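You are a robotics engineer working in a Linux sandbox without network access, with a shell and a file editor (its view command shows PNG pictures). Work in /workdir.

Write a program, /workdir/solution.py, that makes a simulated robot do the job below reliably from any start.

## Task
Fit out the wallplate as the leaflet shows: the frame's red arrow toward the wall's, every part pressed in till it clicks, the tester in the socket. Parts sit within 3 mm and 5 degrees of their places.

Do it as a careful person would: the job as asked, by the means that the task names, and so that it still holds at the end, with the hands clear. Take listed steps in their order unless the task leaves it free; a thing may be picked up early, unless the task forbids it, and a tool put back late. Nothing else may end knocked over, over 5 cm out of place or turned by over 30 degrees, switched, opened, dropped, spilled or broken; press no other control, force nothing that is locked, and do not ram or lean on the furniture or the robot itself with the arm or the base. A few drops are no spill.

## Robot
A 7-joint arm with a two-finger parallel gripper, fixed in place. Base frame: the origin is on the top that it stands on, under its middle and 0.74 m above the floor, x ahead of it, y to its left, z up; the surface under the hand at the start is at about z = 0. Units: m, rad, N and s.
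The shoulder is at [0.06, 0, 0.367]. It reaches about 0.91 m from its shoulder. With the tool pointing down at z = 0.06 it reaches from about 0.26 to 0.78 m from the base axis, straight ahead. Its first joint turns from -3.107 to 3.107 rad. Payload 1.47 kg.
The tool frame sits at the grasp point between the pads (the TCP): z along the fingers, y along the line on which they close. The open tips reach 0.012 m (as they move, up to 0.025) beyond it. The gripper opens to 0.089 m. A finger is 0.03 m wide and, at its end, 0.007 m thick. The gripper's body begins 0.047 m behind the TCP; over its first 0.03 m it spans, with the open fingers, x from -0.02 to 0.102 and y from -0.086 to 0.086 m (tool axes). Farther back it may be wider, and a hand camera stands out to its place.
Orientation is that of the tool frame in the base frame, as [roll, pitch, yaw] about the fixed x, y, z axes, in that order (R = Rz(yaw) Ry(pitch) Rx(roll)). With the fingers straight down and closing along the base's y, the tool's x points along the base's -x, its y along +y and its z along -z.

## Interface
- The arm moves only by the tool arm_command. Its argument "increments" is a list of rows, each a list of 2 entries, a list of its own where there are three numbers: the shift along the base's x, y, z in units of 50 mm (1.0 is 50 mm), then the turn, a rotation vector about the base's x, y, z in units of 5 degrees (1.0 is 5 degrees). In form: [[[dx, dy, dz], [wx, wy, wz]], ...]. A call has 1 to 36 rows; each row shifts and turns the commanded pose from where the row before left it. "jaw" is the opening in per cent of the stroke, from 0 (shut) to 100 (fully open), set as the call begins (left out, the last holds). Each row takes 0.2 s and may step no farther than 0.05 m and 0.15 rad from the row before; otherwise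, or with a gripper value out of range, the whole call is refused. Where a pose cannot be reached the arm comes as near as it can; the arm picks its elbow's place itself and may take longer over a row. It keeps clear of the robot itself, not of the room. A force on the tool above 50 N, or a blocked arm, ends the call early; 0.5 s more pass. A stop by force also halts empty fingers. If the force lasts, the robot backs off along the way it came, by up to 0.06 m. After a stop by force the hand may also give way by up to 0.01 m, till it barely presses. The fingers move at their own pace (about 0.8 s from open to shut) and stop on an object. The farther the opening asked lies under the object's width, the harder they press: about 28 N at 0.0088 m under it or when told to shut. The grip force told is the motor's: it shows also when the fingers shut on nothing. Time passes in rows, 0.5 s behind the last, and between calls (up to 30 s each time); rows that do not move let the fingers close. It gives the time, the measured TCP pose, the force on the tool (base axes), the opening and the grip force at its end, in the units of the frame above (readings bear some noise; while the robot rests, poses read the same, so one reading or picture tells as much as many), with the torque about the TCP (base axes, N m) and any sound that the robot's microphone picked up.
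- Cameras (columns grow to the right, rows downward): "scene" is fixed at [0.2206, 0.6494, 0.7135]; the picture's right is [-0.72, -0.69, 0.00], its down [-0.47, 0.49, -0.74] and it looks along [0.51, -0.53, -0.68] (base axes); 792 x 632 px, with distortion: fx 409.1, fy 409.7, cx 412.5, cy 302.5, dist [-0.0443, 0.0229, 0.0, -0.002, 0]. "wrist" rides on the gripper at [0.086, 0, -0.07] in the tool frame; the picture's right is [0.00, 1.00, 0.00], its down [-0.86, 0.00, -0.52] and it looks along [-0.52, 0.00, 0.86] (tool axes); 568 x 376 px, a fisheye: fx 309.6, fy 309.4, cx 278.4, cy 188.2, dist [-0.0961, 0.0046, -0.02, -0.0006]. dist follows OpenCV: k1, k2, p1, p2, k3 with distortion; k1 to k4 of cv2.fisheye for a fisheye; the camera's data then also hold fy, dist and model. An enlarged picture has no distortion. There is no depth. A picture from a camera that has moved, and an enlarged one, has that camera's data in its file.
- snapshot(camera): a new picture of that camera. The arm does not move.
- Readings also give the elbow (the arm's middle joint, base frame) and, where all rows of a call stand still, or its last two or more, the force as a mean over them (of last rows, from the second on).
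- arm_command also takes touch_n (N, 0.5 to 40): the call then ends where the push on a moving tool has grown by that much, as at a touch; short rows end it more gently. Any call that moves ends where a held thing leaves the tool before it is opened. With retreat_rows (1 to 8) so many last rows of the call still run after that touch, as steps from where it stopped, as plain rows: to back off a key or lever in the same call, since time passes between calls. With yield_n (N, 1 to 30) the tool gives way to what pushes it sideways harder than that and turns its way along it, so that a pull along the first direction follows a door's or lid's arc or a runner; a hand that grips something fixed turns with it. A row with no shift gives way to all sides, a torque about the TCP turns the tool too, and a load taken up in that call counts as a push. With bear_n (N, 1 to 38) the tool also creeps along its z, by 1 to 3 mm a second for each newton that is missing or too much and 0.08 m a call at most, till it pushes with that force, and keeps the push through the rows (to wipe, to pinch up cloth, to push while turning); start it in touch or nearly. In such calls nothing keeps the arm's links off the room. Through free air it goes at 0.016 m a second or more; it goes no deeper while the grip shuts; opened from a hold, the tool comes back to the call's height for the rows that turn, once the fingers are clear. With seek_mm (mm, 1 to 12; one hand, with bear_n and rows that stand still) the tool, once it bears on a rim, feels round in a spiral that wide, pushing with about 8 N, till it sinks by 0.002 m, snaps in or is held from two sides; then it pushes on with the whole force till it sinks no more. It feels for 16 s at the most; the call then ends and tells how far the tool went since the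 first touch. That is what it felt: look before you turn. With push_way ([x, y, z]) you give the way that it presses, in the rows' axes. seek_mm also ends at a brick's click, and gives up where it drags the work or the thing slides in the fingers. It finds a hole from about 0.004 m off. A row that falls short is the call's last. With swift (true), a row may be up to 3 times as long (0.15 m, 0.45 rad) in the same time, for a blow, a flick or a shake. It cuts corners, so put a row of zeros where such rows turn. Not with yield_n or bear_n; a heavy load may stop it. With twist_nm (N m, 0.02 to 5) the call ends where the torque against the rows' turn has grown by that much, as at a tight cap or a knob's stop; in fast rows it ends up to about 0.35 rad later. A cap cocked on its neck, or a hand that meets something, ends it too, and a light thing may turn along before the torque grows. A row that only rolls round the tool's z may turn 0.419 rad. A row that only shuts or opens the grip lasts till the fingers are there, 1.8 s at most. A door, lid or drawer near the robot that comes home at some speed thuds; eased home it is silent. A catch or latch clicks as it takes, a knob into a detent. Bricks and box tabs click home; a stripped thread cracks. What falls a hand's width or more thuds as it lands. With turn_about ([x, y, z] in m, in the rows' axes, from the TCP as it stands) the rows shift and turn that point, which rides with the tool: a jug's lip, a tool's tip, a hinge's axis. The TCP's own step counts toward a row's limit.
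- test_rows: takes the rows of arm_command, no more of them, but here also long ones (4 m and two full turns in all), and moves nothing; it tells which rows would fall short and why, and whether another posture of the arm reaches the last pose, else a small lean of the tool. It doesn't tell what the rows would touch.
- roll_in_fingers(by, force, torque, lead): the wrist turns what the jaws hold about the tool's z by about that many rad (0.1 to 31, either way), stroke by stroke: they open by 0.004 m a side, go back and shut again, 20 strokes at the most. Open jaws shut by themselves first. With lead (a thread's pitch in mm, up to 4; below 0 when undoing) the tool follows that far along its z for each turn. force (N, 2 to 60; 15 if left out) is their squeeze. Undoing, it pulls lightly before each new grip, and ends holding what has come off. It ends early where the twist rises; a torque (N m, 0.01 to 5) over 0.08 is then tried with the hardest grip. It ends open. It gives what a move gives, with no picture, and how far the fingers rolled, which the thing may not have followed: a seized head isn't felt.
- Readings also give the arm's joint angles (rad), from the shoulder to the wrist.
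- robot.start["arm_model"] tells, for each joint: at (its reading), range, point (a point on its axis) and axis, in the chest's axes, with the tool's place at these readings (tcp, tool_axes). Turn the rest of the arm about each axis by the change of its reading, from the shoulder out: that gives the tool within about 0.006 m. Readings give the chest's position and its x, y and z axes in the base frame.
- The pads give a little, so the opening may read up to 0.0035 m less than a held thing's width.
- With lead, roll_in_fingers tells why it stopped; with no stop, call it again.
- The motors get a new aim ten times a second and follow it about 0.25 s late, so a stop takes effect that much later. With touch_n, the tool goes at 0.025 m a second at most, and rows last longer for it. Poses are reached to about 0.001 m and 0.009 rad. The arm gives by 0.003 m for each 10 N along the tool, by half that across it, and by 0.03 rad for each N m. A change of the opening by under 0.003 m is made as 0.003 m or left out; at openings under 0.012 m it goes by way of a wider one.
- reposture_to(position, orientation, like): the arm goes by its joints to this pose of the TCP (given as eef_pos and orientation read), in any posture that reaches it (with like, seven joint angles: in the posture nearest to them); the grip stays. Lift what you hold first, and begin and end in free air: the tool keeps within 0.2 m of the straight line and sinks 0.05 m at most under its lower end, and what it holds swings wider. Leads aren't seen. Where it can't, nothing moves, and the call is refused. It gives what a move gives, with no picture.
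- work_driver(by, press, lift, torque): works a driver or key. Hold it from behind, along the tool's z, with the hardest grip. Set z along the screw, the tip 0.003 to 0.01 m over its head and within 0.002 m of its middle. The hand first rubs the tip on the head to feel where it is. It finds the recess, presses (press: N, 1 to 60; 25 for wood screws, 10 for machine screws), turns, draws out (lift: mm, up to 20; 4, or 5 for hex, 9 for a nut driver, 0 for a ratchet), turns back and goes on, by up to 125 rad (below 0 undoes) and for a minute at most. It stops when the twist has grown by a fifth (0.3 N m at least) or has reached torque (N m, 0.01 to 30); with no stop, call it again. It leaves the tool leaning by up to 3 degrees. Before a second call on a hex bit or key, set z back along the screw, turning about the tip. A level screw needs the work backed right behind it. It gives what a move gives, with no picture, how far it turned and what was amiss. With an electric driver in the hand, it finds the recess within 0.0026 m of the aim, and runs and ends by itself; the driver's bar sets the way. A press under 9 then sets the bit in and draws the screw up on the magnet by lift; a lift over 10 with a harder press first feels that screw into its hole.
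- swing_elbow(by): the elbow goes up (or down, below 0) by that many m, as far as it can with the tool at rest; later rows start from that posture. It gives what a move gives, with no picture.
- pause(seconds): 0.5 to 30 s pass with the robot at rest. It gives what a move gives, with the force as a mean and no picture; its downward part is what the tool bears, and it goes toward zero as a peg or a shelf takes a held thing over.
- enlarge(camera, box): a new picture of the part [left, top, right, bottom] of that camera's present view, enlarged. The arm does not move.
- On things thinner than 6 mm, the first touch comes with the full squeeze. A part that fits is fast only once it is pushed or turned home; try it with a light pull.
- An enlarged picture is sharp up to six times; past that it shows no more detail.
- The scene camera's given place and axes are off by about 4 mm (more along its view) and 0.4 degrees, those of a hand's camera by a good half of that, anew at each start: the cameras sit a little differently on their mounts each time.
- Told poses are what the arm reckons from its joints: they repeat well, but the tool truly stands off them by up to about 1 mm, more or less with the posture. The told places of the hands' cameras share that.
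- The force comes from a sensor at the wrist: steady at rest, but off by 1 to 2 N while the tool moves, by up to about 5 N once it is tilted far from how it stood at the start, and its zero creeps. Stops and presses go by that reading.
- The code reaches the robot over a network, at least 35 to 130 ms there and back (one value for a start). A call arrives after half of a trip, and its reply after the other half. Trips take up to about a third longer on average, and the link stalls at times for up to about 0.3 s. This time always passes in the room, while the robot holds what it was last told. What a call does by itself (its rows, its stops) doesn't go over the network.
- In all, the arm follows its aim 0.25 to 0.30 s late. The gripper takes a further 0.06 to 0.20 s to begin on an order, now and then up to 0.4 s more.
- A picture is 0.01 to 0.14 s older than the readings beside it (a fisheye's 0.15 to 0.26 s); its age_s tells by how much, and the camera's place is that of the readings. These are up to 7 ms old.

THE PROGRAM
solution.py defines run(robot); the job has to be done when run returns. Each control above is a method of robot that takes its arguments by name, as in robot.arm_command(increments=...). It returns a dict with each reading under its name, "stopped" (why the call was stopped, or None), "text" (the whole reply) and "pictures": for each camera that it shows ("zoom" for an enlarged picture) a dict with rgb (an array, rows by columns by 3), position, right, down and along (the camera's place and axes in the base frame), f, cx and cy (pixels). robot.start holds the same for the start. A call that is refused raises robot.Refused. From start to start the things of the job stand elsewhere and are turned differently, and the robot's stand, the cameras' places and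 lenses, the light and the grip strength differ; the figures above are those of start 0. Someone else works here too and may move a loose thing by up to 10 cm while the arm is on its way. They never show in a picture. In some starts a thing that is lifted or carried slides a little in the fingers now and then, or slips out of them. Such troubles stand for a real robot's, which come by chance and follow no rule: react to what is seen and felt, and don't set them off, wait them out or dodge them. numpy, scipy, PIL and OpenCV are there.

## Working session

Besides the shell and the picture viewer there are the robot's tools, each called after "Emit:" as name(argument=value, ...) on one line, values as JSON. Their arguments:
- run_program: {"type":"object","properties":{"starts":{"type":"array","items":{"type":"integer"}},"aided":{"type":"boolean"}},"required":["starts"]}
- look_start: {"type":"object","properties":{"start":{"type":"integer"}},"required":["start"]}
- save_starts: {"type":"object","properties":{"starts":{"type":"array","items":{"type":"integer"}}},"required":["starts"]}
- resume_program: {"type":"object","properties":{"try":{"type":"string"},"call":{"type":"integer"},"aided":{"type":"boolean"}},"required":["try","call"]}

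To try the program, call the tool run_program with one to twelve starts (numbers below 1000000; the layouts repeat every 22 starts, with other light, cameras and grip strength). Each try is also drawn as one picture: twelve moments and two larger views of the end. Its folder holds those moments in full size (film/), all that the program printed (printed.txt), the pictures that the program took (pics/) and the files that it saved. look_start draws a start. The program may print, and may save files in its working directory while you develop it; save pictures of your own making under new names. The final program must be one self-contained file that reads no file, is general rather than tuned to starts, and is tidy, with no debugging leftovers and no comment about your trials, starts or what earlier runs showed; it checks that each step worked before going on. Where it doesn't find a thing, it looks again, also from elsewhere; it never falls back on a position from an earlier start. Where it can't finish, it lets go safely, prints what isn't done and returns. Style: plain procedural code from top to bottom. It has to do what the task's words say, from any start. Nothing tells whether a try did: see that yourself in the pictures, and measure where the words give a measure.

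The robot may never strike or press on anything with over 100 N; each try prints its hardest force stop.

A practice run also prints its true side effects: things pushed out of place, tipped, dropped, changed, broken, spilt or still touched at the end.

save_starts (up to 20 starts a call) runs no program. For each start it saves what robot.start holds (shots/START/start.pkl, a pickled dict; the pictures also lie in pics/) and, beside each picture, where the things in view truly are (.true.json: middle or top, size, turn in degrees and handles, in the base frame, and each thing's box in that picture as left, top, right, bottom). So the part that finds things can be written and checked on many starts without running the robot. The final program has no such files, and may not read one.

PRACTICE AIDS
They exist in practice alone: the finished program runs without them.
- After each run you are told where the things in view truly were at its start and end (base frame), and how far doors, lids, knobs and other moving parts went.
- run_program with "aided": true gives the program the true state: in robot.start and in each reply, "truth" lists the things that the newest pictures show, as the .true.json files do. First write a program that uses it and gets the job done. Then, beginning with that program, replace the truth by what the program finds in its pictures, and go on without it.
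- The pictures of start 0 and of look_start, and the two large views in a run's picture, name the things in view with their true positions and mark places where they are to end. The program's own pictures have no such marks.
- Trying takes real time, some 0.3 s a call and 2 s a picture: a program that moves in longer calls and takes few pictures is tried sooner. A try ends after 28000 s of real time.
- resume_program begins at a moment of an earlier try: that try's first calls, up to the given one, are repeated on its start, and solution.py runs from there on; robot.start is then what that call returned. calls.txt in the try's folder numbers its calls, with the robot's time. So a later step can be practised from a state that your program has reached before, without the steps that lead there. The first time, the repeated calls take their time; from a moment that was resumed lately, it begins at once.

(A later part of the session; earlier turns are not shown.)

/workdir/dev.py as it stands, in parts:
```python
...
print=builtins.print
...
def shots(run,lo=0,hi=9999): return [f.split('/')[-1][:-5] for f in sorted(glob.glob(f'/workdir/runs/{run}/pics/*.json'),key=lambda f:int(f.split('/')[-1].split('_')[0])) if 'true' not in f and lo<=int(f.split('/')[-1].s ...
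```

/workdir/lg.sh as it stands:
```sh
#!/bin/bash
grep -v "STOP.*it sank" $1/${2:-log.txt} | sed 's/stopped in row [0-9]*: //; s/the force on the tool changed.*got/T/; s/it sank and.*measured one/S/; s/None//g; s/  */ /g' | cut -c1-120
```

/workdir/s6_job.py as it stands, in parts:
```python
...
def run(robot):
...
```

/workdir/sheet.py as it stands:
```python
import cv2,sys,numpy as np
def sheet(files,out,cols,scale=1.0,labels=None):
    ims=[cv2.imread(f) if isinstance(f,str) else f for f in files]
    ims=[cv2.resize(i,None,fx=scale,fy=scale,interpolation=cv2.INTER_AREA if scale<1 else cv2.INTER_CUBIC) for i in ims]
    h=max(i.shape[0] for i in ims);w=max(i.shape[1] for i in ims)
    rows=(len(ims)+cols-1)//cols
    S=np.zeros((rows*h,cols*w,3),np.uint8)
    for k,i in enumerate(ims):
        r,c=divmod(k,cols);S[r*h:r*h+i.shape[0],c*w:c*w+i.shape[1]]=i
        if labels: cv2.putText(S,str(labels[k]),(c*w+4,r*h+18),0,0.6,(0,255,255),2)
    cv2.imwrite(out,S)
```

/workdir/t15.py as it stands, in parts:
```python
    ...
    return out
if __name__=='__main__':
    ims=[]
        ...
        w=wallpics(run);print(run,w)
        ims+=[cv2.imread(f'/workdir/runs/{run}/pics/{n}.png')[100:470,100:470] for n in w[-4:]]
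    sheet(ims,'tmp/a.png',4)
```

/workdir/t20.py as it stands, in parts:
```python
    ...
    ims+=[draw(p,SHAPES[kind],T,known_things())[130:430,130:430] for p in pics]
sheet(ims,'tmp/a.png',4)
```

Emit:
run_program(starts=[3,11,12,13,14,15,16,17,18,19,20,21], aided=true)

```text
start 3: the program ran to its end; ended at 2985 s after 1762 calls; force stops 0; side effects: wp bell on the floor; picture: runs/020_start3/film.png
truly, at the start (base frame, m): grey support frame middle [0.651, -0.277, 0.006], turned 15.0 degrees; white switch module middle [0.589, -0.401, 0.011], turned 61.0 degrees; white switch module middle [0.406, -0.41, 0.011], turned -102.0 degrees; blue dimmer module middle [0.336, -0.185, 0.012], turned 109.0 degrees; yellow bell push module middle [0.659, -0.149, 0.011], turned -28.0 degrees; black aerial module middle [0.565, -0.114, 0.012], turned -156.0 degrees; red socket module middle [0.77, -0.388, 0.011], turned -108.0 degrees; white cover plate middle [0.21, -0.369, 0.006], turned -82.0 degrees; white dimmer knob middle [0.2, -0.125, 0.008], turned -107.0 degrees; orange socket tester middle [0.478, -0.289, 0.015], turned -108.0 degrees; blue adaptor middle [0.05, -0.36, 0.021], turned -180.0 degrees; long brown pipe middle [-0.025, -0.36, 0.043], turned -180.0 degrees; pressure gauge middle [0.06, -0.275, 0.023], turned -180.0 degrees; leaflet middle [0.48, -0.564, 0.133], turned -180.0 degrees; short brown pipe middle [-0.025, -0.285, 0.026], turned -180.0 degrees; white test cap middle [0.045, -0.185, 0.013], turned -180.0 degrees
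truly, at the end (base frame, m): grey support frame middle [0.48, -0.27, 0.049], turned -180.0 degrees; white switch module middle [0.589, -0.401, 0.011], turned 61.0 degrees; white switch module middle [0.406, -0.41, 0.011], turned -102.0 degrees; blue dimmer module middle [0.336, -0.185, 0.012], turned 109.0 degrees; black aerial module middle [0.505, -0.246, 0.053], turned -180.0 degrees; red socket module middle [0.77, -0.388, 0.011], turned -108.0 degrees; white cover plate middle [0.21, -0.369, 0.006], turned -82.0 degrees; white dimmer knob middle [0.2, -0.125, 0.008], turned -107.0 degrees; orange socket tester middle [0.478, -0.289, 0.015], turned -108.0 degrees; pressure gauge middle [0.06, -0.275, 0.023], turned -180.0 degrees; leaflet middle [0.48, -0.564, 0.133], turned -180.0 degrees; white test cap middle [0.045, -0.185, 0.013], turned -180.0 degrees; blue adaptor middle [0.05, -0.36, 0.021], turned -180.0 degrees
Trouble with the yellow part: the yellow part slipped out of the fingers. @ 203
Trouble with the yellow part: the yellow part was not found. @ 374
Trouble with the yellow part: the yellow part was not found. @ 552
Trouble with the yellow part: the yellow part was not found. @ 723
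Trouble with the yellow part: the yellow part was not found. @ 898
Trouble with the yellow part: the yellow part was not found. @ 1068
Trouble with the yellow part: the yellow part was not found. @ 1239
Trouble with the yellow part: the yellow part was not found. @ 1413
Trouble with the yellow part: the yellow part was not found. @ 1587
Trouble with the yellow part: the yellow part was not found. @ 1761
Stopped: the yellow part did not click home. Not fitted: yellow, white, red, white, blue, cover, tester, knob @ 1761
END call 1762 t 2985 cpu 1157 @ 1762

start 11: the program ran to its end; ended at 3710 s after 2192 calls; force stops 0; side effects: none; picture: runs/020_start11/film.png
truly, at the start (base frame, m): grey support frame middle [0.553, 0.316, 0.006], turned 39.0 degrees; white switch module middle [0.717, 0.284, 0.011], turned 156.0 degrees; white switch module middle [0.267, 0.155, 0.011], turned -30.0 degrees; blue dimmer module middle [0.335, 0.05, 0.012], turned -93.0 degrees; yellow bell push module middle [0.686, 0.186, 0.011], turned -29.0 degrees; black aerial module middle [0.592, 0.048, 0.012], turned 33.0 degrees; red socket module middle [0.754, 0.217, 0.011], turned -178.0 degrees; white cover plate middle [0.41, -0.137, 0.006], turned -34.0 degrees; white dimmer knob middle [0.372, -0.02, 0.008], turned 42.0 degrees; orange socket tester middle [0.47, 0.103, 0.015], turned -144.0 degrees; leaflet middle [0.707, -0.104, 0.133], turned -135.0 degrees; blue adaptor middle [0.255, -0.254, 0.021], turned -135.0 degrees; pressure gauge middle [0.202, -0.187, 0.023], turned -135.0 degrees; long brown pipe middle [0.202, -0.308, 0.043], turned -135.0 degrees
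truly, at the end (base frame, m): white switch module middle [0.53, 0.114, 0.048], turned 45.0 degrees; white switch module middle [0.477, 0.096, 0.048], turned -135.0 degrees; blue dimmer module middle [0.494, 0.078, 0.054], turned -135.0 degrees; yellow bell push module middle [0.513, 0.131, 0.049], turned 45.0 degrees; black aerial module middle [0.495, 0.148, 0.053], turned 45.0 degrees; red socket module middle [0.46, 0.113, 0.048], turned -135.0 degrees; white cover plate middle [0.495, 0.113, 0.058], turned 45.0 degrees; white dimmer knob middle [0.372, -0.02, 0.008], turned 42.0 degrees; long brown pipe middle [0.202, -0.308, 0.043], turned -135.0 degrees; short brown pipe middle [0.149, -0.254, 0.026], turned -135.0 degrees; leaflet middle [0.204, -0.593, 0.133], turned -135.0 degrees; blue adaptor middle [0.255, -0.254, 0.021], turned -135.0 degrees; pressure gauge middle [0.202, -0.187, 0.023], turned -135.0 degrees; orange strainer washer middle [0.099, -0.205, 0.008], turned -135.0 degrees; black union gasket middle [0.014, -0.233, 0.006], turned -135.0 degrees; brown union tail middle [-0.042, -0.29, 0.018], turned -135.0 degrees
truly, parts that move: lift cradle slides from 0 (shut) to 900 (open) mm: -0 at the start, -0 to -0 on the way, -0 at the end
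Trouble with the tester part: the tester part was not found. @ 731
Trouble with the tester part: the tester part was not found. @ 888
Trouble with the tester part: the tester part was not found. @ 1056
Trouble with the tester part: the tester part was not found. @ 1224
Trouble with the tester part: the tester part was not found. @ 1387
Trouble with the tester part: the tester part was not found. @ 1550
Trouble with the tester part: the tester part was not found. @ 1708
Trouble with the tester part: the tester part was not found. @ 1874
Trouble with the tester part: the tester part was not found. @ 2031
Trouble with the tester part: the tester part was not found. @ 2191
Stopped: the tester part did not click home. Not fitted: tester, knob @ 2191
END call 2192 t 3710 cpu 1011 @ 2192

start 12: the program ran to its end; ended at 1475 s after 873 calls; force stops 0; side effects: none; picture: runs/020_start12/film.png
truly, at the start (base frame, m): grey support frame middle [0.573, -0.289, 0.006], turned -151.0 degrees; white switch module middle [0.469, -0.107, 0.011], turned -14.0 degrees; white switch module middle [0.283, -0.081, 0.011], turned -111.0 degrees; blue dimmer module middle [0.389, -0.163, 0.012], turned -38.0 degrees; yellow bell push module middle [0.686, -0.444, 0.011], turned 116.0 degrees; black aerial module middle [0.558, -0.038, 0.012], turned 77.0 degrees; red socket module middle [0.372, -0.398, 0.011], turned 147.0 degrees; white cover plate middle [0.17, -0.338, 0.006], turned 173.0 degrees; white dimmer knob middle [0.326, -0.14, 0.008], turned 144.0 degrees; orange socket tester middle [0.037, -0.184, 0.011], turned 1.0 degrees; leaflet middle [0.418, -0.55, 0.133], turned -178.0 degrees
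truly, at the end (base frame, m): white switch module middle [0.405, -0.295, 0.048], turned -1.0 degrees; white switch module middle [0.355, -0.27, 0.048], turned -180.0 degrees; blue dimmer module middle [0.355, -0.294, 0.054], turned -1.0 degrees; yellow bell push module middle [0.405, -0.27, 0.049], turned 0.0 degrees; black aerial module middle [0.405, -0.246, 0.053], turned 0.0 degrees; red socket module middle [0.355, -0.246, 0.048], turned 180.0 degrees; white cover plate middle [0.38, -0.27, 0.058], turned -180.0 degrees; white dimmer knob middle [0.355, -0.294, 0.073], turned 58.0 degrees; orange socket tester middle [0.355, -0.246, 0.069], turned 180.0 degrees; leaflet middle [0.418, -0.55, 0.133], turned -178.0 degrees; pressure gauge middle [-0.04, -0.275, 0.023], turned 180.0 degrees
Trouble with the frame part: the frame part has slid in the fingers. @ 97
Trouble with the red part: the red part slipped out of the fingers. @ 446
Trouble with the blue part: the blue part slipped out of the fingers. @ 664
The wallplate is fitted out. @ 872
END call 873 t 1476 cpu 287 @ 873

start 13: the program ran to its end; ended at 1113 s after 667 calls; force stops 0; side effects: none; picture: runs/020_start13/film.png
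truly, at the start (base frame, m): grey support frame middle [0.667, 0.198, 0.006], turned -43.0 degrees; white switch module middle [0.69, 0.332, 0.011], turned -125.0 degrees; white switch module middle [0.399, -0.051, 0.011], turned 75.0 degrees; blue dimmer module middle [0.432, 0.315, 0.012], turned 136.0 degrees; yellow bell push module middle [0.47, 0.263, 0.011], turned 45.0 degrees; black aerial module middle [0.562, 0.454, 0.012], turned -40.0 degrees; red socket module middle [0.603, 0.278, 0.011], turned -155.0 degrees; white cover plate middle [0.328, -0.154, 0.006], turned -42.0 degrees; white dimmer knob middle [0.345, -0.018, 0.008], turned -4.0 degrees; orange socket tester middle [0.317, 0.058, 0.011], turned 23.0 degrees; leaflet middle [0.633, -0.15, 0.133], turned -138.0 degrees; blue adaptor middle [0.255, -0.254, 0.021], turned -135.0 degrees; pressure gauge middle [0.202, -0.187, 0.023], turned -135.0 degrees; long brown pipe middle [0.202, -0.308, 0.043], turned -135.0 degrees; short brown pipe middle [0.149, -0.254, 0.026], turned -135.0 degrees; white test cap middle [0.127, -0.134, 0.013], turned -135.0 degrees
truly, at the end (base frame, m): white switch module middle [0.53, 0.114, 0.048], turned -135.0 degrees; white switch module middle [0.477, 0.096, 0.048], turned 45.0 degrees; blue dimmer module middle [0.495, 0.078, 0.054], turned 45.0 degrees; yellow bell push module middle [0.513, 0.131, 0.049], turned -135.0 degrees; black aerial module middle [0.495, 0.148, 0.053], turned -135.0 degrees; red socket module middle [0.46, 0.113, 0.048], turned -135.0 degrees; white cover plate middle [0.495, 0.113, 0.058], turned -135.0 degrees; white dimmer knob middle [0.495, 0.078, 0.073], turned 36.0 degrees; orange socket tester middle [0.46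, 0.113, 0.069], turned -135.0 degrees; leaflet middle [0.633, -0.15, 0.133], turned -138.0 degrees; pressure gauge middle [0.202, -0.187, 0.023], turned -135.0 degrees
Trouble with the yellow part: the fingers did not close on the yellow part as they should. @ 169
The wallplate is fitted out. @ 666
END call 667 t 1113 cpu 155 @ 667

start 14: the program ran to its end; ended at 1256 s after 747 calls; force stops 0; side effects: none; picture: runs/020_start14/film.png
truly, at the start (base frame, m): grey support frame middle [0.732, 0.196, 0.006], turned -23.0 degrees; white switch module middle [0.735, 0.389, 0.011], turned 33.0 degrees; white switch module middle [0.271, 0.061, 0.011], turned 162.0 degrees; blue dimmer module middle [0.365, 0.268, 0.012], turned -99.0 degrees; yellow bell push module middle [0.634, 0.419, 0.011], turned 158.0 degrees; black aerial module middle [0.622, 0.27, 0.012], turned 105.0 degrees; red socket module middle [0.442, 0.284, 0.011], turned 143.0 degrees; white cover plate middle [0.412, -0.084, 0.006], turned -123.0 degrees; white dimmer knob middle [0.35, 0.086, 0.008], turned 34.0 degrees; orange socket tester middle [0.19, -0.008, 0.011], turned -5.0 degrees; leaflet middle [0.745, -0.057, 0.133], turned -135.0 degrees; pressure gauge middle [0.237, -0.152, 0.023], turned -135.0 degrees
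truly, at the end (base frame, m): white switch module middle [0.565, 0.149, 0.048], turned -135.0 degrees; white switch module middle [0.513, 0.131, 0.048], turned 45.0 degrees; blue dimmer module middle [0.53, 0.114, 0.054], turned -135.0 degrees; yellow bell push module middle [0.548, 0.166, 0.049], turned 45.0 degrees; black aerial module middle [0.531, 0.184, 0.053], turned 45.0 degrees; red socket module middle [0.495, 0.148, 0.048], turned -135.0 degrees; white cover plate middle [0.53, 0.149, 0.058], turned -135.0 degrees; white dimmer knob middle [0.53, 0.114, 0.073], turned -17.0 degrees; orange socket tester middle [0.495, 0.148, 0.069], turned -135.0 degrees; leaflet middle [0.745, -0.057, 0.133], turned -135.0 degrees; pressure gauge middle [0.237, -0.152, 0.023], turned -135.0 degrees
Trouble with the yellow part: the yellow part slipped out of the fingers. @ 248
Trouble with the white part: the white part slipped out of the fingers. @ 324
The wallplate is fitted out. @ 746
END call 747 t 1256 cpu 219 @ 747

start 15: the program ran to its end; ended at 1445 s after 809 calls; force stops 0; side effects: none; picture: runs/020_start15/film.png
truly, at the start (base frame, m): grey support frame middle [0.819, 0.329, 0.006], turned 99.0 degrees; white switch module middle [0.569, 0.484, 0.011], turned -50.0 degrees; white switch module middle [0.382, 0.272, 0.011], turned 111.0 degrees; blue dimmer module middle [0.258, 0.099, 0.012], turned 38.0 degrees; yellow bell push module middle [0.488, 0.44, 0.011], turned -54.0 degrees; black aerial module middle [0.438, 0.346, 0.012], turned -165.0 degrees; red socket module middle [0.696, 0.446, 0.011], turned 52.0 degrees; white cover plate middle [0.505, -0.025, 0.006], turned -130.0 degrees; white dimmer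 knob middle [0.448, 0.241, 0.008], turned 90.0 degrees; orange socket tester middle [0.435, 0.09, 0.011], turned 170.0 degrees
truly, at the end (base frame, m): grey support frame middle [0.857, 0.28, 0.006], turned 97.0 degrees; white switch module middle [0.569, 0.484, 0.011], turned -50.0 degrees; white switch module middle [0.382, 0.272, 0.011], turned 111.0 degrees; blue dimmer module middle [0.258, 0.099, 0.012], turned 38.0 degrees; yellow bell push module middle [0.488, 0.44, 0.011], turned -54.0 degrees; black aerial module middle [0.438, 0.346, 0.012], turned -165.0 degrees; red socket module middle [0.696, 0.446, 0.011], turned 52.0 degrees; white cover plate middle [0.505, -0.025, 0.006], turned -130.0 degrees; white dimmer knob middle [0.448, 0.241, 0.008], turned 90.0 degrees; orange socket tester middle [0.435, 0.09, 0.011], turned 170.0 degrees; leaflet middle [0.777, -0.024, 0.133], turned -136.0 degrees
Trouble with the frame part: the frame part is no longer where it was. @ 90
Trouble with the frame part: the fingers met something on their way to the frame part. @ 170
Trouble with the frame part: the fingers met something on their way to the frame part. @ 250
Trouble with the frame part: the fingers met something on their way to the frame part. @ 330
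Trouble with the frame part: the fingers met something on their way to the frame part. @ 409
Trouble with the frame part: the fingers met something on their way to the frame part. @ 488
Trouble with the frame part: the fingers met something on their way to the frame part. @ 567
Trouble with the frame part: the fingers met something on their way to the frame part. @ 647
Trouble with the frame part: the fingers met something on their way to the frame part. @ 727
Trouble with the frame part: the fingers met something on their way to the frame part. @ 808
Stopped: the frame part did not click home. Not fitted: frame, black, yellow, white, red, white, blue, cover, tester, knob @ 808
END call 809 t 1445 cpu 460 @ 809

start 16: the program ran to its end; ended at 1700 s after 1008 calls; force stops 0; side effects: none; picture: runs/020_start16/film.png
truly, at the start (base frame, m): grey support frame middle [0.686, 0.26, 0.006], turned 119.0 degrees; white switch module middle [0.582, 0.402, 0.011], turned 87.0 degrees; white switch module middle [0.563, -0.003, 0.011], turned 31.0 degrees; blue dimmer module middle [0.375, 0.206, 0.012], turned 163.0 degrees; yellow bell push module middle [0.635, 0.07, 0.011], turned 76.0 degrees; black aerial module middle [0.484, 0.362, 0.012], turned 45.0 degrees; red socket module middle [0.774, 0.333, 0.011], turned 42.0 degrees; white cover plate middle [0.385, -0.117, 0.006], turned 40.0 degrees; white dimmer knob middle [0.294, 0.098, 0.008], turned 32.0 degrees; orange socket tester middle [0.332, 0.27, 0.011], turned 155.0 degrees; leaflet middle [0.739, -0.047, 0.133], turned -135.0 degrees; pressure gauge middle [0.237, -0.152, 0.023], turned -135.0 degrees; blue adaptor middle [0.29, -0.219, 0.021], turned -135.0 degrees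; white test cap middle [0.163, -0.099, 0.013], turned -135.0 degrees; long brown pipe middle [0.237, -0.272, 0.043], turned -135.0 degrees
truly, at the end (base frame, m): grey support frame middle [0.53, 0.149, 0.049], turned -135.0 degrees; white switch module middle [0.495, 0.368, 0.011], turned 60.0 degrees; white switch module middle [0.565, 0.149, 0.048], turned 45.0 degrees; blue dimmer module middle [0.375, 0.206, 0.012], turned 163.0 degrees; yellow bell push module middle [0.548, 0.166, 0.049], turned 45.0 degrees; black aerial module middle [0.531, 0.184, 0.053], turned -135.0 degrees; red socket module middle [0.495, 0.148, 0.048], turned -135.0 degrees; white cover plate middle [0.385, -0.117, 0.006], turned 40.0 degrees; white dimmer knob middle [0.294, 0.098, 0.008], turned 32.0 degrees; orange socket tester middle [0.332, 0.27, 0.011], turned 155.0 degrees; leaflet middle [0.739, -0.047, 0.133], turned -135.0 degrees
Trouble with the white part: the white part is no longer where it was. @ 448
Trouble with the white part: the white part is no longer where it was. @ 511
Trouble with the white part: the white part is no longer where it was. @ 573
Trouble with the white part: the white part is no longer where it was. @ 636
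Trouble with the white part: the white part is no longer where it was. @ 698
Trouble with the white part: the white part is no longer where it was. @ 760
Trouble with the white part: the white part is no longer where it was. @ 821
Trouble with the white part: the white part is no longer where it was. @ 884
Trouble with the white part: the white part is no longer where it was. @ 945
Trouble with the white part: the white part is no longer where it was. @ 1007
Stopped: the white part did not click home. Not fitted: white, blue, cover, tester, knob @ 1007
END call 1008 t 1700 cpu 541 @ 1008

start 17: the program ran to its end; ended at 1449 s after 838 calls; force stops 0; side effects: none; picture: runs/020_start17/film.png
truly, at the start (base frame, m): grey support frame middle [0.703, 0.21, 0.006], turned -71.0 degrees; white switch module middle [0.722, 0.365, 0.011], turned 120.0 degrees; white switch module middle [0.408, 0.095, 0.011], turned 15.0 degrees; blue dimmer module middle [0.227, 0.082, 0.012], turned -177.0 degrees; yellow bell push module middle [0.808, 0.271, 0.011], turned 109.0 degrees; black aerial module middle [0.609, 0.281, 0.012], turned -114.0 degrees; red socket module middle [0.41, 0.375, 0.011], turned 15.0 degrees; white cover plate middle [0.471, -0.154, 0.006], turned -110.0 degrees; white dimmer knob middle [0.392, 0.19, 0.008], turned 64.0 degrees; orange socket tester middle [0.604, 0.055, 0.011], turned 63.0 degrees; pressure gauge middle [0.237, -0.152, 0.023], turned -135.0 degrees; white test cap middle [0.163, -0.099, 0.013], turned -135.0 degrees
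truly, at the end (base frame, m): grey support frame middle [0.53, 0.149, 0.049], turned -135.0 degrees; white switch module middle [0.535, 0.375, 0.011], turned 59.0 degrees; white switch module middle [0.408, 0.095, 0.011], turned 15.0 degrees; blue dimmer module middle [0.227, 0.082, 0.012], turned -177.0 degrees; yellow bell push module middle [0.548, 0.166, 0.049], turned 44.0 degrees; black aerial module middle [0.531, 0.184, 0.053], turned 45.0 degrees; red socket module middle [0.41, 0.375, 0.011], turned 15.0 degrees; white cover plate middle [0.471, -0.154, 0.006], turned -110.0 degrees; white dimmer knob middle [0.392, 0.19, 0.008], turned 64.0 degrees; orange socket tester middle [0.604, 0.055, 0.011], turned 63.0 degrees; leaflet middle [0.789, 0.011, 0.133], turned -136.0 degrees
Trouble with the white part: the white part is no longer where it was. @ 280
Trouble with the white part: the white part is no longer where it was. @ 342
Trouble with the white part: the white part is no longer where it was. @ 404
Trouble with the white part: the white part is no longer where it was. @ 465
Trouble with the white part: the white part is no longer where it was. @ 527
Trouble with the white part: the white part is no longer where it was. @ 589
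Trouble with the white part: the white part is no longer where it was. @ 651
Trouble with the white part: the white part is no longer where it was. @ 713
Trouble with the white part: the white part is no longer where it was. @ 775
Trouble with the white part: the white part is no longer where it was. @ 837
Stopped: the white part did not click home. Not fitted: white, red, white, blue, cover, tester, knob @ 837
END call 838 t 1449 cpu 466 @ 838

start 18: the program ran to its end; ended at 1988 s after 1198 calls; force stops 0; side effects: none; picture: runs/020_start18/film.png
truly, at the start (base frame, m): grey support frame middle [0.476, 0.387, 0.006], turned 89.0 degrees; white switch module middle [0.36, 0.22, 0.011], turned 47.0 degrees; white switch module middle [0.285, -0.192, 0.011], turned 162.0 degrees; blue dimmer module middle [0.23, 0.153, 0.012], turned -38.0 degrees; yellow bell push module middle [0.596, 0.266, 0.011], turned -132.0 degrees; black aerial module middle [0.613, 0.138, 0.012], turned 11.0 degrees; red socket module middle [0.271, 0.284, 0.011], turned 24.0 degrees; white cover plate middle [0.331, -0.047, 0.006], turned -31.0 degrees; white dimmer knob middle [0.278, 0.072, 0.008], turned 25.0 degrees; orange socket tester middle [0.164, 0.05, 0.011], turned -40.0 degrees; leaflet middle [0.673, -0.02, 0.133], turned -133.0 degrees
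truly, at the end (base frame, m): white switch module middle [0.407, 0.096, 0.048], turned 45.0 degrees; white switch module middle [0.459, 0.114, 0.048], turned 45.0 degrees; blue dimmer module middle [0.424, 0.078, 0.054], turned -135.0 degrees; yellow bell push module middle [0.442, 0.131, 0.049], turned 45.0 degrees; black aerial module middle [0.425, 0.148, 0.053], turned -135.0 degrees; red socket module middle [0.389, 0.113, 0.048], turned -135.0 degrees; white cover plate middle [0.424, 0.113, 0.058], turned 45.0 degrees; white dimmer knob middle [0.278, 0.072, 0.008], turned 25.0 degrees; orange socket tester middle [0.147, 0.042, 0.033], turned 95.0 degrees; white test cap middle [0.057, -0.134, 0.013], turned -135.0 degrees; pressure gauge middle [0.131, -0.187, 0.023], turned -135.0 degrees; blue adaptor middle [0.184, -0.254, 0.021], turned -135.0 degrees; orange strainer washer middle [0.028, -0.205, 0.008], turned -135.0 degrees; short brown pipe middle [0.078, -0.255, 0.026], turned -135.0 degrees; long brown pipe middle [0.131, -0.308, 0.043], turned -135.0 degrees; black union gasket middle [-0.056, -0.233, 0.006], turned -135.0 degrees
Trouble with the tester part: the tester part slipped out of the fingers. @ 599
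Trouble with the tester part: there is no way to take the tester part. @ 665
Trouble with the tester part: there is no way to take the tester part. @ 734
Trouble with the tester part: there is no way to take the tester part. @ 803
Trouble with the tester part: there is no way to take the tester part. @ 872
Trouble with the tester part: there is no way to take the tester part. @ 933
Trouble with the tester part: there is no way to take the tester part. @ 999
Trouble with the tester part: there is no way to take the tester part. @ 1067
Trouble with the tester part: there is no way to take the tester part. @ 1136
Trouble with the tester part: there is no way to take the tester part. @ 1197
Stopped: the tester part did not click home. Not fitted: tester, knob @ 1197
END call 1198 t 1988 cpu 422 @ 1198

start 19: the program ran to its end; ended at 1044 s after 641 calls; force stops 0; side effects: none; picture: runs/020_start19/film.png
truly, at the start (base frame, m): grey support frame middle [0.74, 0.343, 0.006], turned 48.0 degrees; white switch module middle [0.64, 0.403, 0.011], turned 94.0 degrees; white switch module middle [0.341, -0.074, 0.011], turned 42.0 degrees; blue dimmer module middle [0.327, 0.221, 0.012], turned 40.0 degrees; yellow bell push module middle [0.781, 0.238, 0.011], turned -55.0 degrees; black aerial module middle [0.486, 0.482, 0.012], turned 74.0 degrees; red socket module middle [0.481, 0.364, 0.011], turned -94.0 degrees; white cover plate middle [0.509, -0.033, 0.006], turned 39.0 degrees; white dimmer knob middle [0.385, 0.281, 0.008], turned -20.0 degrees; orange socket tester middle [0.373, 0.05, 0.011], turned 171.0 degrees; leaflet middle [0.788, -0.011, 0.133], turned -135.0 degrees
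truly, at the end (base frame, m): white switch module middle [0.601, 0.184, 0.048], turned 45.0 degrees; white switch module middle [0.548, 0.166, 0.048], turned -135.0 degrees; blue dimmer module middle [0.565, 0.149, 0.054], turned 45.0 degrees; yellow bell push module middle [0.583, 0.202, 0.049], turned -135.0 degrees; black aerial module middle [0.566, 0.219, 0.053], turned 45.0 degrees; red socket module middle [0.531, 0.184, 0.048], turned -135.0 degrees; white cover plate middle [0.566, 0.184, 0.058], turned -136.0 degrees; white dimmer knob middle [0.565, 0.149, 0.073], turned -13.0 degrees; orange socket tester middle [0.531, 0.184, 0.069], turned -135.0 degrees; leaflet middle [0.788, -0.011, 0.133], turned -135.0 degrees; pressure gauge middle [0.272, -0.117, 0.023], turned -135.0 degrees; blue adaptor middle [0.325, -0.184, 0.021], turned -135.0 degrees
The wallplate is fitted out. @ 640
END call 641 t 1044 cpu 128 @ 641

start 20: the program ran to its end; ended at 1174 s after 682 calls; force stops 0; side effects: none; picture: runs/020_start20/film.png
truly, at the start (base frame, m): grey support frame middle [0.661, -0.304, 0.006], turned 164.0 degrees; white switch module middle [0.789, -0.274, 0.011], turned -117.0 degrees; white switch module middle [0.324, -0.271, 0.011], turned 107.0 degrees; blue dimmer module middle [0.271, -0.19, 0.012], turned -152.0 degrees; yellow bell push module middle [0.662, -0.141, 0.011], turned -26.0 degrees; black aerial module middle [0.774, -0.133, 0.012], turned -84.0 degrees; red socket module middle [0.488, -0.334, 0.011], turned 12.0 degrees; white cover plate middle [0.195, -0.337, 0.006], turned -61.0 degrees; white dimmer knob middle [0.509, -0.092, 0.008], turned 123.0 degrees; orange socket tester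 middle [0.359, -0.129, 0.011], turned 158.0 degrees
truly, at the end (base frame, m): grey support frame middle [0.48, -0.22, 0.049], turned 180.0 degrees; white switch module middle [0.455, -0.22, 0.048], turned 0.0 degrees; white switch module middle [0.505, -0.245, 0.048], turned 180.0 degrees; blue dimmer module middle [0.455, -0.244, 0.054], turned 0.0 degrees; yellow bell push module middle [0.505, -0.22, 0.049], turned 0.0 degrees; black aerial module middle [0.505, -0.196, 0.053], turned -1.0 degrees; red socket module middle [0.455, -0.196, 0.048], turned 180.0 degrees; white cover plate middle [0.48, -0.22, 0.058], turned 0.0 degrees; white dimmer knob middle [0.455, -0.244, 0.073], turned 133.0 degrees; orange socket tester middle [0.455, -0.196, 0.069], turned 180.0 degrees; leaflet middle [0.548, -0.513, 0.133], turned 177.0 degrees; pressure gauge middle [0.06, -0.225, 0.023], turned 180.0 degrees; blue adaptor middle [0.05, -0.31, 0.021], turned 180.0 degrees
The wallplate is fitted out. @ 681
END call 682 t 1174 cpu 137 @ 682

start 21: the program ran to its end; ended at 1237 s after 710 calls; force stops 0; side effects: none; picture: runs/020_start21/film.png
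truly, at the start (base frame, m): grey support frame middle [0.238, -0.689, 0.006], turned -77.0 degrees; white switch module middle [0.353, -0.608, 0.011], turned 105.0 degrees; white switch module middle [0.296, -0.223, 0.011], turned 104.0 degrees; blue dimmer module middle [0.2, -0.324, 0.012], turned 65.0 degrees; yellow bell push module middle [0.502, -0.585, 0.011], turned -18.0 degrees; black aerial module middle [0.404, -0.524, 0.012], turned 27.0 degrees; red socket module middle [0.26, -0.42, 0.011], turned -180.0 degrees; white cover plate middle [-0.018, -0.409, 0.006], turned 141.0 degrees; white dimmer knob middle [0.057, -0.19, 0.008], turned 147.0 degrees; orange socket tester middle [0.125, -0.287, 0.011], turned 12.0 degrees; leaflet middle [-0.035, -0.693, 0.133], turned 134.0 degrees; blue adaptor middle [-0.184, -0.255, 0.021], turned 135.0 degrees; pressure gauge middle [-0.117, -0.202, 0.023], turned 135.0 degrees; long brown pipe middle [-0.237, -0.202, 0.043], turned 135.0 degrees
truly, at the end (base frame, m): grey support frame middle [0.184, -0.495, 0.049], turned 135.0 degrees; white switch module middle [0.184, -0.53, 0.048], turned -45.0 degrees; white switch module middle [0.166, -0.477, 0.048], turned 135.0 degrees; blue dimmer module middle [0.149, -0.495, 0.054], turned -45.0 degrees; yellow bell push module middle [0.202, -0.513, 0.049], turned -45.0 degrees; black aerial module middle [0.219, -0.495, 0.053], turned -45.0 degrees; red socket module middle [0.183, -0.46, 0.048], turned 135.0 degrees; white cover plate middle [0.184, -0.495, 0.058], turned -45.0 degrees; white dimmer knob middle [0.149, -0.495, 0.073], turned 60.0 degrees; orange socket tester middle [0.183, -0.46, 0.069], turned 135.0 degrees; leaflet middle [-0.035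, -0.693, 0.133], turned 134.0 degrees; pressure gauge middle [-0.117, -0.202, 0.023], turned 135.0 degrees; blue adaptor middle [-0.184, -0.255, 0.021], turned 135.0 degrees
Trouble with the red part: the red part slipped out of the fingers. @ 348
The wallplate is fitted out. @ 709
END call 710 t 1237 cpu 169 @ 710
```

```bash
cd /workdir; for s in 3 11; do echo == $s; ./lg.sh runs/020_start$s | head -12; done; echo; ./lg.sh runs/020_start3 | grep -n -A14 "STEP 2" | head -40;  echo == 15; ./lg.sh runs/020_start15 | sed -n 10,40p; echo == 16; ./lg.sh runs/020_start16 | grep -A32 "STEP 5"
```

```text
== 3
wall [ 479.4 -269.7 52.5] [ -0.03 0.14 -179.97] 0.32 0.59 [ 1.3 -1.2 1.4] [ 0.21 -0.14 -0.25]
 REFUSED 34 reposture_to it found no way there; nothing moved
 survey 8
STEP 0 frame call 59 t 68 cpu 6
 identify black yellow 0.0 [ 531. -260.9 27.3] [-102. 28. 116.]
 identify yellow yellow 0.0 [ 532.5 -262.3 26. ] [-0. 0. 9.]
 identify white yellow 0.0 [ 527.3 -260. 27.3] [-98. 33. 112.]
 identify red yellow 0.0 [ 528.3 -257.8 27.3] [-89. 43. 102.]
 identify blue yellow 0.0 [ 530.4 -262.7 27.3] [-99. 32. 113.]
 identify tester tester 0.2 [ 471.1 -281. 49. ] [ -29. -178. 0.]
 identify knob knob 0.0 [ 536.3 -259.2 14.1] [ 84. -42. -41.]
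 identify frame frame 0.82 [ 650.5 -277. 12.5] [-0. 0. 15.]
== 11
wall [495. 113.8 52.5] [ 0.06 0. -134.92] 0.27 0.49 [-0.5 -1.6 -1.8] [ 0.02 -0.1 -0.02]
 survey 8
STEP 0 frame call 63 t 73 cpu 7
 identify black yellow 0.0 [541.3 90.9 27.3] [-105. 23. 120.]
 identify yellow yellow 0.0 [544.2 89. 26. ] [ 0. -0. 174.]
 identify white yellow 0.0 [459.8 110.6 27.3] [ 115. 7. -131.]
 identify red yellow 0.0 [443.7 99.4 12.5] [-152. -96. -0.]
 identify blue yellow 0.0 [541. 91.9 27.3] [-114. 9. 130.]
 identify tester tester 0.59 [477.1 93.5 15.1] [ 35. -107. -107.]
 identify knob knob 0.0 [456. 111.8 14.1] [ 10. 123. 121.]
 box tester [ 25. -11.2 -37.4]
 down 0.0

39:STEP 2 yellow call 163 t 263 cpu 51
40- identify yellow yellow 0.87 [ 655.2 -154. 11.8] [ 84. -21. -23.]
41- move False 0.6 lean 0 0 gap 62.9 [ 623. -100. 12.]
42- identify yellow yellow 0.89 [ 655.2 -154.1 11.8] [ 84. -21. -23.]
43- picked 46.8 of 46.9 [-0.1 -0.4 -0.5] bias [-1.2 0.3 1.9] [ 0.1 -0.7 0.1] 0.93
44- hold 0.91 [-0.5 -0.2 -0.1] [-0.1 1. -0.4]
45- set [ 0.4 -0.3 -0.2]
46- identify yellow yellow 0.77 [ 622.9 -100.8 11.8] [84. 22. 24.]
47- move False 2.8 lean 30 56 gap 62.9 [622. -25. 22.]
48- identify yellow yellow 0.63 [ 622.8 -100.4 11.8] [83. 22. 24.]
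49- picked 46.8 of 46.9 [0.8 0.5 0.7] bias [-1.2 0. 1.4] [ 0. -1. 0.] 0.92
50- HEARD 202 reposture_to thud
51- STOP 203 reposture_to the held thing left the tool; the commanded pose is now the measured one
52-Trouble with the yellow part: the yellow part slipped out of the fingers.
53- HEARD 204 arm_command thud
== 15
 identify knob knob 0.0 [575.6 271.5 14.1] [91. 8. 8.]
 identify frame frame 0.84 [818.6 328.9 12.5] [-0. 0. 99.]
 margin 119
 move False 8.3 lean 45 45 gap 24.2 [ 518. -228. 12.]
 identify frame frame 0.0 [809.5 322.6 12.5] [ 0. 0. 98.]
Trouble with the frame part: the frame part is no longer where it was.
 survey 8
 strange [0.004 0.002]
 identify frame frame 0.0 [773.2 244.6 81.2] [ 18. 33. 116.]
 identify frame frame 0.14 [751.9 54.5 107.6] [ 13. -36. -133.]
 identify black yellow 0.0 [575.6 171.9 27.3] [-53. 70. 60.]
 identify yellow yellow 0.0 [575. 169.2 26. ] [ 0. 0. 74.]
 identify white yellow 0.0 [576.6 174.6 27.3] [-60. 66. 69.]
 identify red yellow 0.0 [575.9 168.9 12.5] [-134. -120. 0.]
 identify blue yellow 0.0 [575.8 172. 27.3] [-65. 63. 74.]
 identify tester tester 0.0 [641.2 204.1 23. ] [ 32. 86. -32.]
 identify knob knob 0.0 [584.6 172.5 14.1] [ 67. -75. -74.]
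 identify frame frame 0.81 [816.3 272.8 12.5] [-0. 0. 98.]
 margin 105
 move False 9.5 lean 45 45 gap 18.2 [ 518. -228. 12.]
 identify frame frame 0.82 [816.7 273.4 12.5] [ 0. 0. 98.]
Trouble with the frame part: the fingers met something on their way to the frame part.
 survey 8
 strange [0.002 0.002]
 identify frame frame 0.0 [779.1 248.2 76.9] [ 17. 33. 115.]
 identify frame frame 0.09 [770.5 22.2 57.9] [ 14. -20. -136.]
 identify black yellow 0.0 [575.1 171.6 27.3] [-56. 68. 64.]
 identify yellow yellow 0.0 [575.6 169.3 26. ] [-0. -0. 74.]
 identify white yellow 0.0 [582.2 172.6 27.3] [-3. 82. 4.]
 identify red yellow 0.0 [575. 169.2 12.5] [139. 114. 0.]
 identify blue yellow 0.0 [576. 171.9 27.3] [-60. 66. 68.]
== 16
STEP 5 white call 415 t 666 cpu 97
 identify white white 0.91 [588.3 401.2 11.8] [67. 64. 69.]
 move False 0.7 lean 0 0 gap 62.9 [500. 364. 12.]
 identify white white 0.94 [587.4 400.8 11.8] [67. 64. 69.]
 picked 46.6 of 46.9 [ 0.9 0. -0.6] bias [-1.3 0.2 1.7] [-0.1 0.8 0. ] 0.99
 hold 0.99 [-0.1 0.1 -0.2] [-0.1 0.2 -0. ]
 set [ 0.2 -0.1 0.2]
 identify white white 0.92 [501.4 364.1 11.8] [77. 44. 48.]
 move False 2.6 lean 30 55 gap 62.9 [495. 368. 22.]
 identify white white 0.05 [477.2 375.5 11.8] [77. 44. 48.]
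Trouble with the white part: the white part is no longer where it was.
 survey 8
 strange [0.259 0.187]
 identify white white 0.14 [659.6 26.4 52.4] [ 9. -36. -132.]
 identify white white 0.0 [562.9 160.8 106.2] [ -31. -8. -126.]
 identify white white 0.92 [501. 363.6 11.8] [77. 44. 48.]
 move False 2.5 lean 30 55 gap 62.9 [495. 368. 22.]
 identify white white 0.06 [476.9 375.8 11.8] [77. 44. 48.]
Trouble with the white part: the white part is no longer where it was.
 survey 8
 strange [0.26 0.189]
 identify white white 0.16 [659.1 27.1 52.7] [ 12. -31. -132.]
 identify white white 0.0 [564.7 148.5 54.6] [ 1. 0. 45.]
 identify white white 0.92 [501.2 363.5 11.8] [77. 44. 48.]
 move False 2.5 lean 30 55 gap 62.9 [495. 368. 22.]
 identify white white 0.06 [477.2 376. 11.8] [77. 44. 48.]
Trouble with the white part: the white part is no longer where it was.
 survey 8
 strange [0.252 0.188]
 identify white white 0.21 [660.5 23.5 49.9] [ -12. -40. -140.]
 identify white white 0.0 [564.7 148.4 54.7] [ -0. 1. -135.]
 identify white white 0.92 [501. 363.7 11.8] [77. 44. 48.]
 move False 2.5 lean 30 55 gap 62.9 [495. 368. 22.]
```

```bash
cd /workdir && echo == 17; ./lg.sh runs/020_start17 | grep -A22 "STEP 3"; echo == 18;  ./lg.sh runs/020_start18 | grep -A28 "STEP 8"; echo == 13; ./lg.sh runs/020_start13 | grep -A14 "STEP 2"
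```

```text
== 17
STEP 3 white call 251 t 407 cpu 64
 identify white white 0.93 [727.2 367.6 11.8] [50. 86. 93.]
 move False 2.1 lean 15 15 gap 62.9 [540. 372. 12.]
 identify white white 0.97 [727.7 368. 11.8] [50. 87. 94.]
 picked 46.9 of 46.9 [ 0.5 -0.5 0.8] bias [-0.9 0.3 1.5] [-0.1 -0.7 0.4] 0.98
 hold 0.96 [0.2 0.2 0.1] [ 0. -0.4 -0. ]
 set [0.9 0.3 0.2]
 identify white white 0.85 [540.2 371.2 11.8] [77. 44. 47.]
 move False 3.5 lean 30 56 gap 62.9 [298. 335. 22.]
 identify white white 0.22 [529.1 380.3 11.8] [77. 44. 47.]
Trouble with the white part: the white part is no longer where it was.
 survey 8
 strange [0.372 0.249]
 identify white white 0.18 [643. 33.9 90.5] [ 19. -45. -131.]
 identify white black 0.17 [399.4 95.8 -11.7] [-122. -25. -112.]
 identify white white 0.89 [540.2 371.4 11.8] [77. 44. 48.]
 move False 3.5 lean 30 55 gap 62.9 [298. 335. 22.]
 identify white white 0.19 [528.5 380.7 11.8] [77. 44. 47.]
Trouble with the white part: the white part is no longer where it was.
 survey 8
 strange [0.373 0.249]
 identify white white 0.22 [647.7 32.3 80. ] [ 21. -38. -130.]
 identify white white 0.22 [398.6 96.2 -13.1] [-120. -24. -115.]
== 18
STEP 8 tester call 570 t 958 cpu 125
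 identify tester tester 0.82 [171.9 59.2 11.1] [ 86. -31. -31.]
 margin 13
 margin 14
 margin 67
 move False 7.2 lean 31 31 gap 79.9 [278. 360. 11.]
 identify tester tester 0.83 [171.5 58.3 11. ] [ 86. -32. -31.]
 picked 70.8 of 69.9 [-1.1 -0.3 0.3] bias [ 0. -0.2 -0.2] [0.2 1.6 0.4] 0.72
 STOP 599 reposture_to the held thing left the tool; the commanded pose is now the measured one
Trouble with the tester part: the tester part slipped out of the fingers.
 survey 8
 strange [0.083]
 identify tester tester 0.0 [434. 132.8 56.9] [ -31. -152. 4.]
 identify tester tester 0.76 [146.5 42.5 45. ] [121. 134. -0.]
 margin 14
 margin 45
Trouble with the tester part: there is no way to take the tester part.
 survey 8
 strange [0.081]
 identify tester tester 0.0 [440.6 132.7 63.3] [ -63. -153. -7.]
 identify tester tester 0.76 [146.5 42.2 45. ] [120. 134. -0.]
 margin 15
 margin 46
Trouble with the tester part: there is no way to take the tester part.
 survey 8
 strange [0.083]
 identify tester tester 0.0 [433.5 132.4 57.3] [ -31. -151. 5.]
 identify tester tester 0.75 [146.3 42.6 45. ] [122. 133. -0.]
 margin 15
== 13
STEP 2 yellow call 156 t 258 cpu 51
 identify yellow yellow 0.85 [474.2 259.1 11.8] [81. 33. 36.]
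 move False 0.8 lean 0 0 gap 62.9 [434. 435. 12.]
 identify yellow yellow 0.61 [474.2 258.7 11.8] [81. 34. 36.]
Trouble with the yellow part: the fingers did not close on the yellow part as they should.
 survey 8
 strange [0.54]
 identify yellow yellow 0.36 [388.9 221.9 10.9] [ -32. 103. -112.]
 identify yellow yellow 0.87 [389.8 222.4 11.8] [83. 25. 27.]
 move False 1.1 lean 15 15 gap 62.9 [312. 319. 12.]
 identify yellow yellow 0.84 [389.7 222. 11.8] [83. 25. 27.]
 picked 46.9 of 46.9 [ 0.5 -0.8 -0.1] bias [-1.4 0.3 1. ] [-0.1 -1.1 0.1] 0.96
 hold 0.97 [-0.3 0.1 0.8] [0. 0.1 0.1]
 set [ 0.1 0.2 -1. ]
 identify yellow yellow 0.88 [312.4 319.1 11.8] [85. -0. -0.]
```

```bash
cd /workdir && ./lg.sh runs/020_start11 | sed -n 9,32p; cat > t22.py <<'EOF'
from dev import *
def tile(run,names,size=400):
    return [cv2.putText(cv2.resize(cv2.imread(f'runs/{run}/pics/{n}.png'),(size,size),interpolation=cv2.INTER_AREA),run[4:]+' '+n,(4,14),0,0.5,(0,255,255),1) for n in names]
def zooms(run,lo,hi): return [n for n in shots(run,lo,hi) if 'zoom' in n]
if __name__=='__main__':
    a=sys.argv[1:];ims=[]
    for i in range(0,len(a),3): ims+=tile(a[i],zooms(a[i],int(a[i+1]),int(a[i+2])))
    print(len(ims));sheet(ims,'tmp/a.png',4)
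EOF
python3 t22.py 020_start3 60 82 020_start11 63 112 020_start16 440 448 020_start17 272 280
```

```text
 identify tester tester 0.59 [477.1 93.5 15.1] [ 35. -107. -107.]
 identify knob knob 0.0 [456. 111.8 14.1] [ 10. 123. 121.]
 box tester [ 25. -11.2 -37.4]
 down 0.0
 identify black yellow 0.0 [538.3 82.6 27.3] [-57. 67. 66.]
 identify yellow yellow 0.0 [538.5 81.5 26. ] [-0. -0. 93.]
 identify white yellow 0.0 [537.9 86.5 27.3] [-70. 60. 80.]
 identify red yellow 0.0 [538.5 86.5 27.3] [-62. 64. 71.]
 identify blue yellow 0.0 [537.6 83.6 27.3] [-57. 68. 65.]
 identify tester tester 0.19 [502.8 101.6 23. ] [-101. 42. 101.]
 identify knob knob 0.0 [528.5 81.7 14.1] [68. 73. 72.]
 identify frame frame 0.8 [553.4 317.2 12.5] [-0. 0. 39.]
 margin 121
 move True 0.7 lean 0 0 gap 36.6 [495. 114. 55.]
 identify frame frame 0.82 [553. 316.9 12.5] [-0. -0. 39.]
 picked 27.7 of 27.6 [ 0.6 0.7 -0.2] bias [ 0.2 -0.4 0.6] [ 0. -0.1 -0.1] 0.63
 hold 0.54 [-1. 0.2 0.8] [-0.4 0.5 0.1]
 touch [-0.9 0.9 0.9]
 push 20 [-23.8 0. 18.1] 1
 eased [-0.8 0.2 -0.9]
STEP 1 black call 136 t 240 cpu 72
 identify black black 0.72 [593.9 46.5 11.8] [83. 25. 27.]
 move False 2.1 lean 0 0 gap 62.9 [515. 345. 12.]
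 identify black black 0.77 [593.9 46.8 11.8] [83. 25. 27.]
10
```

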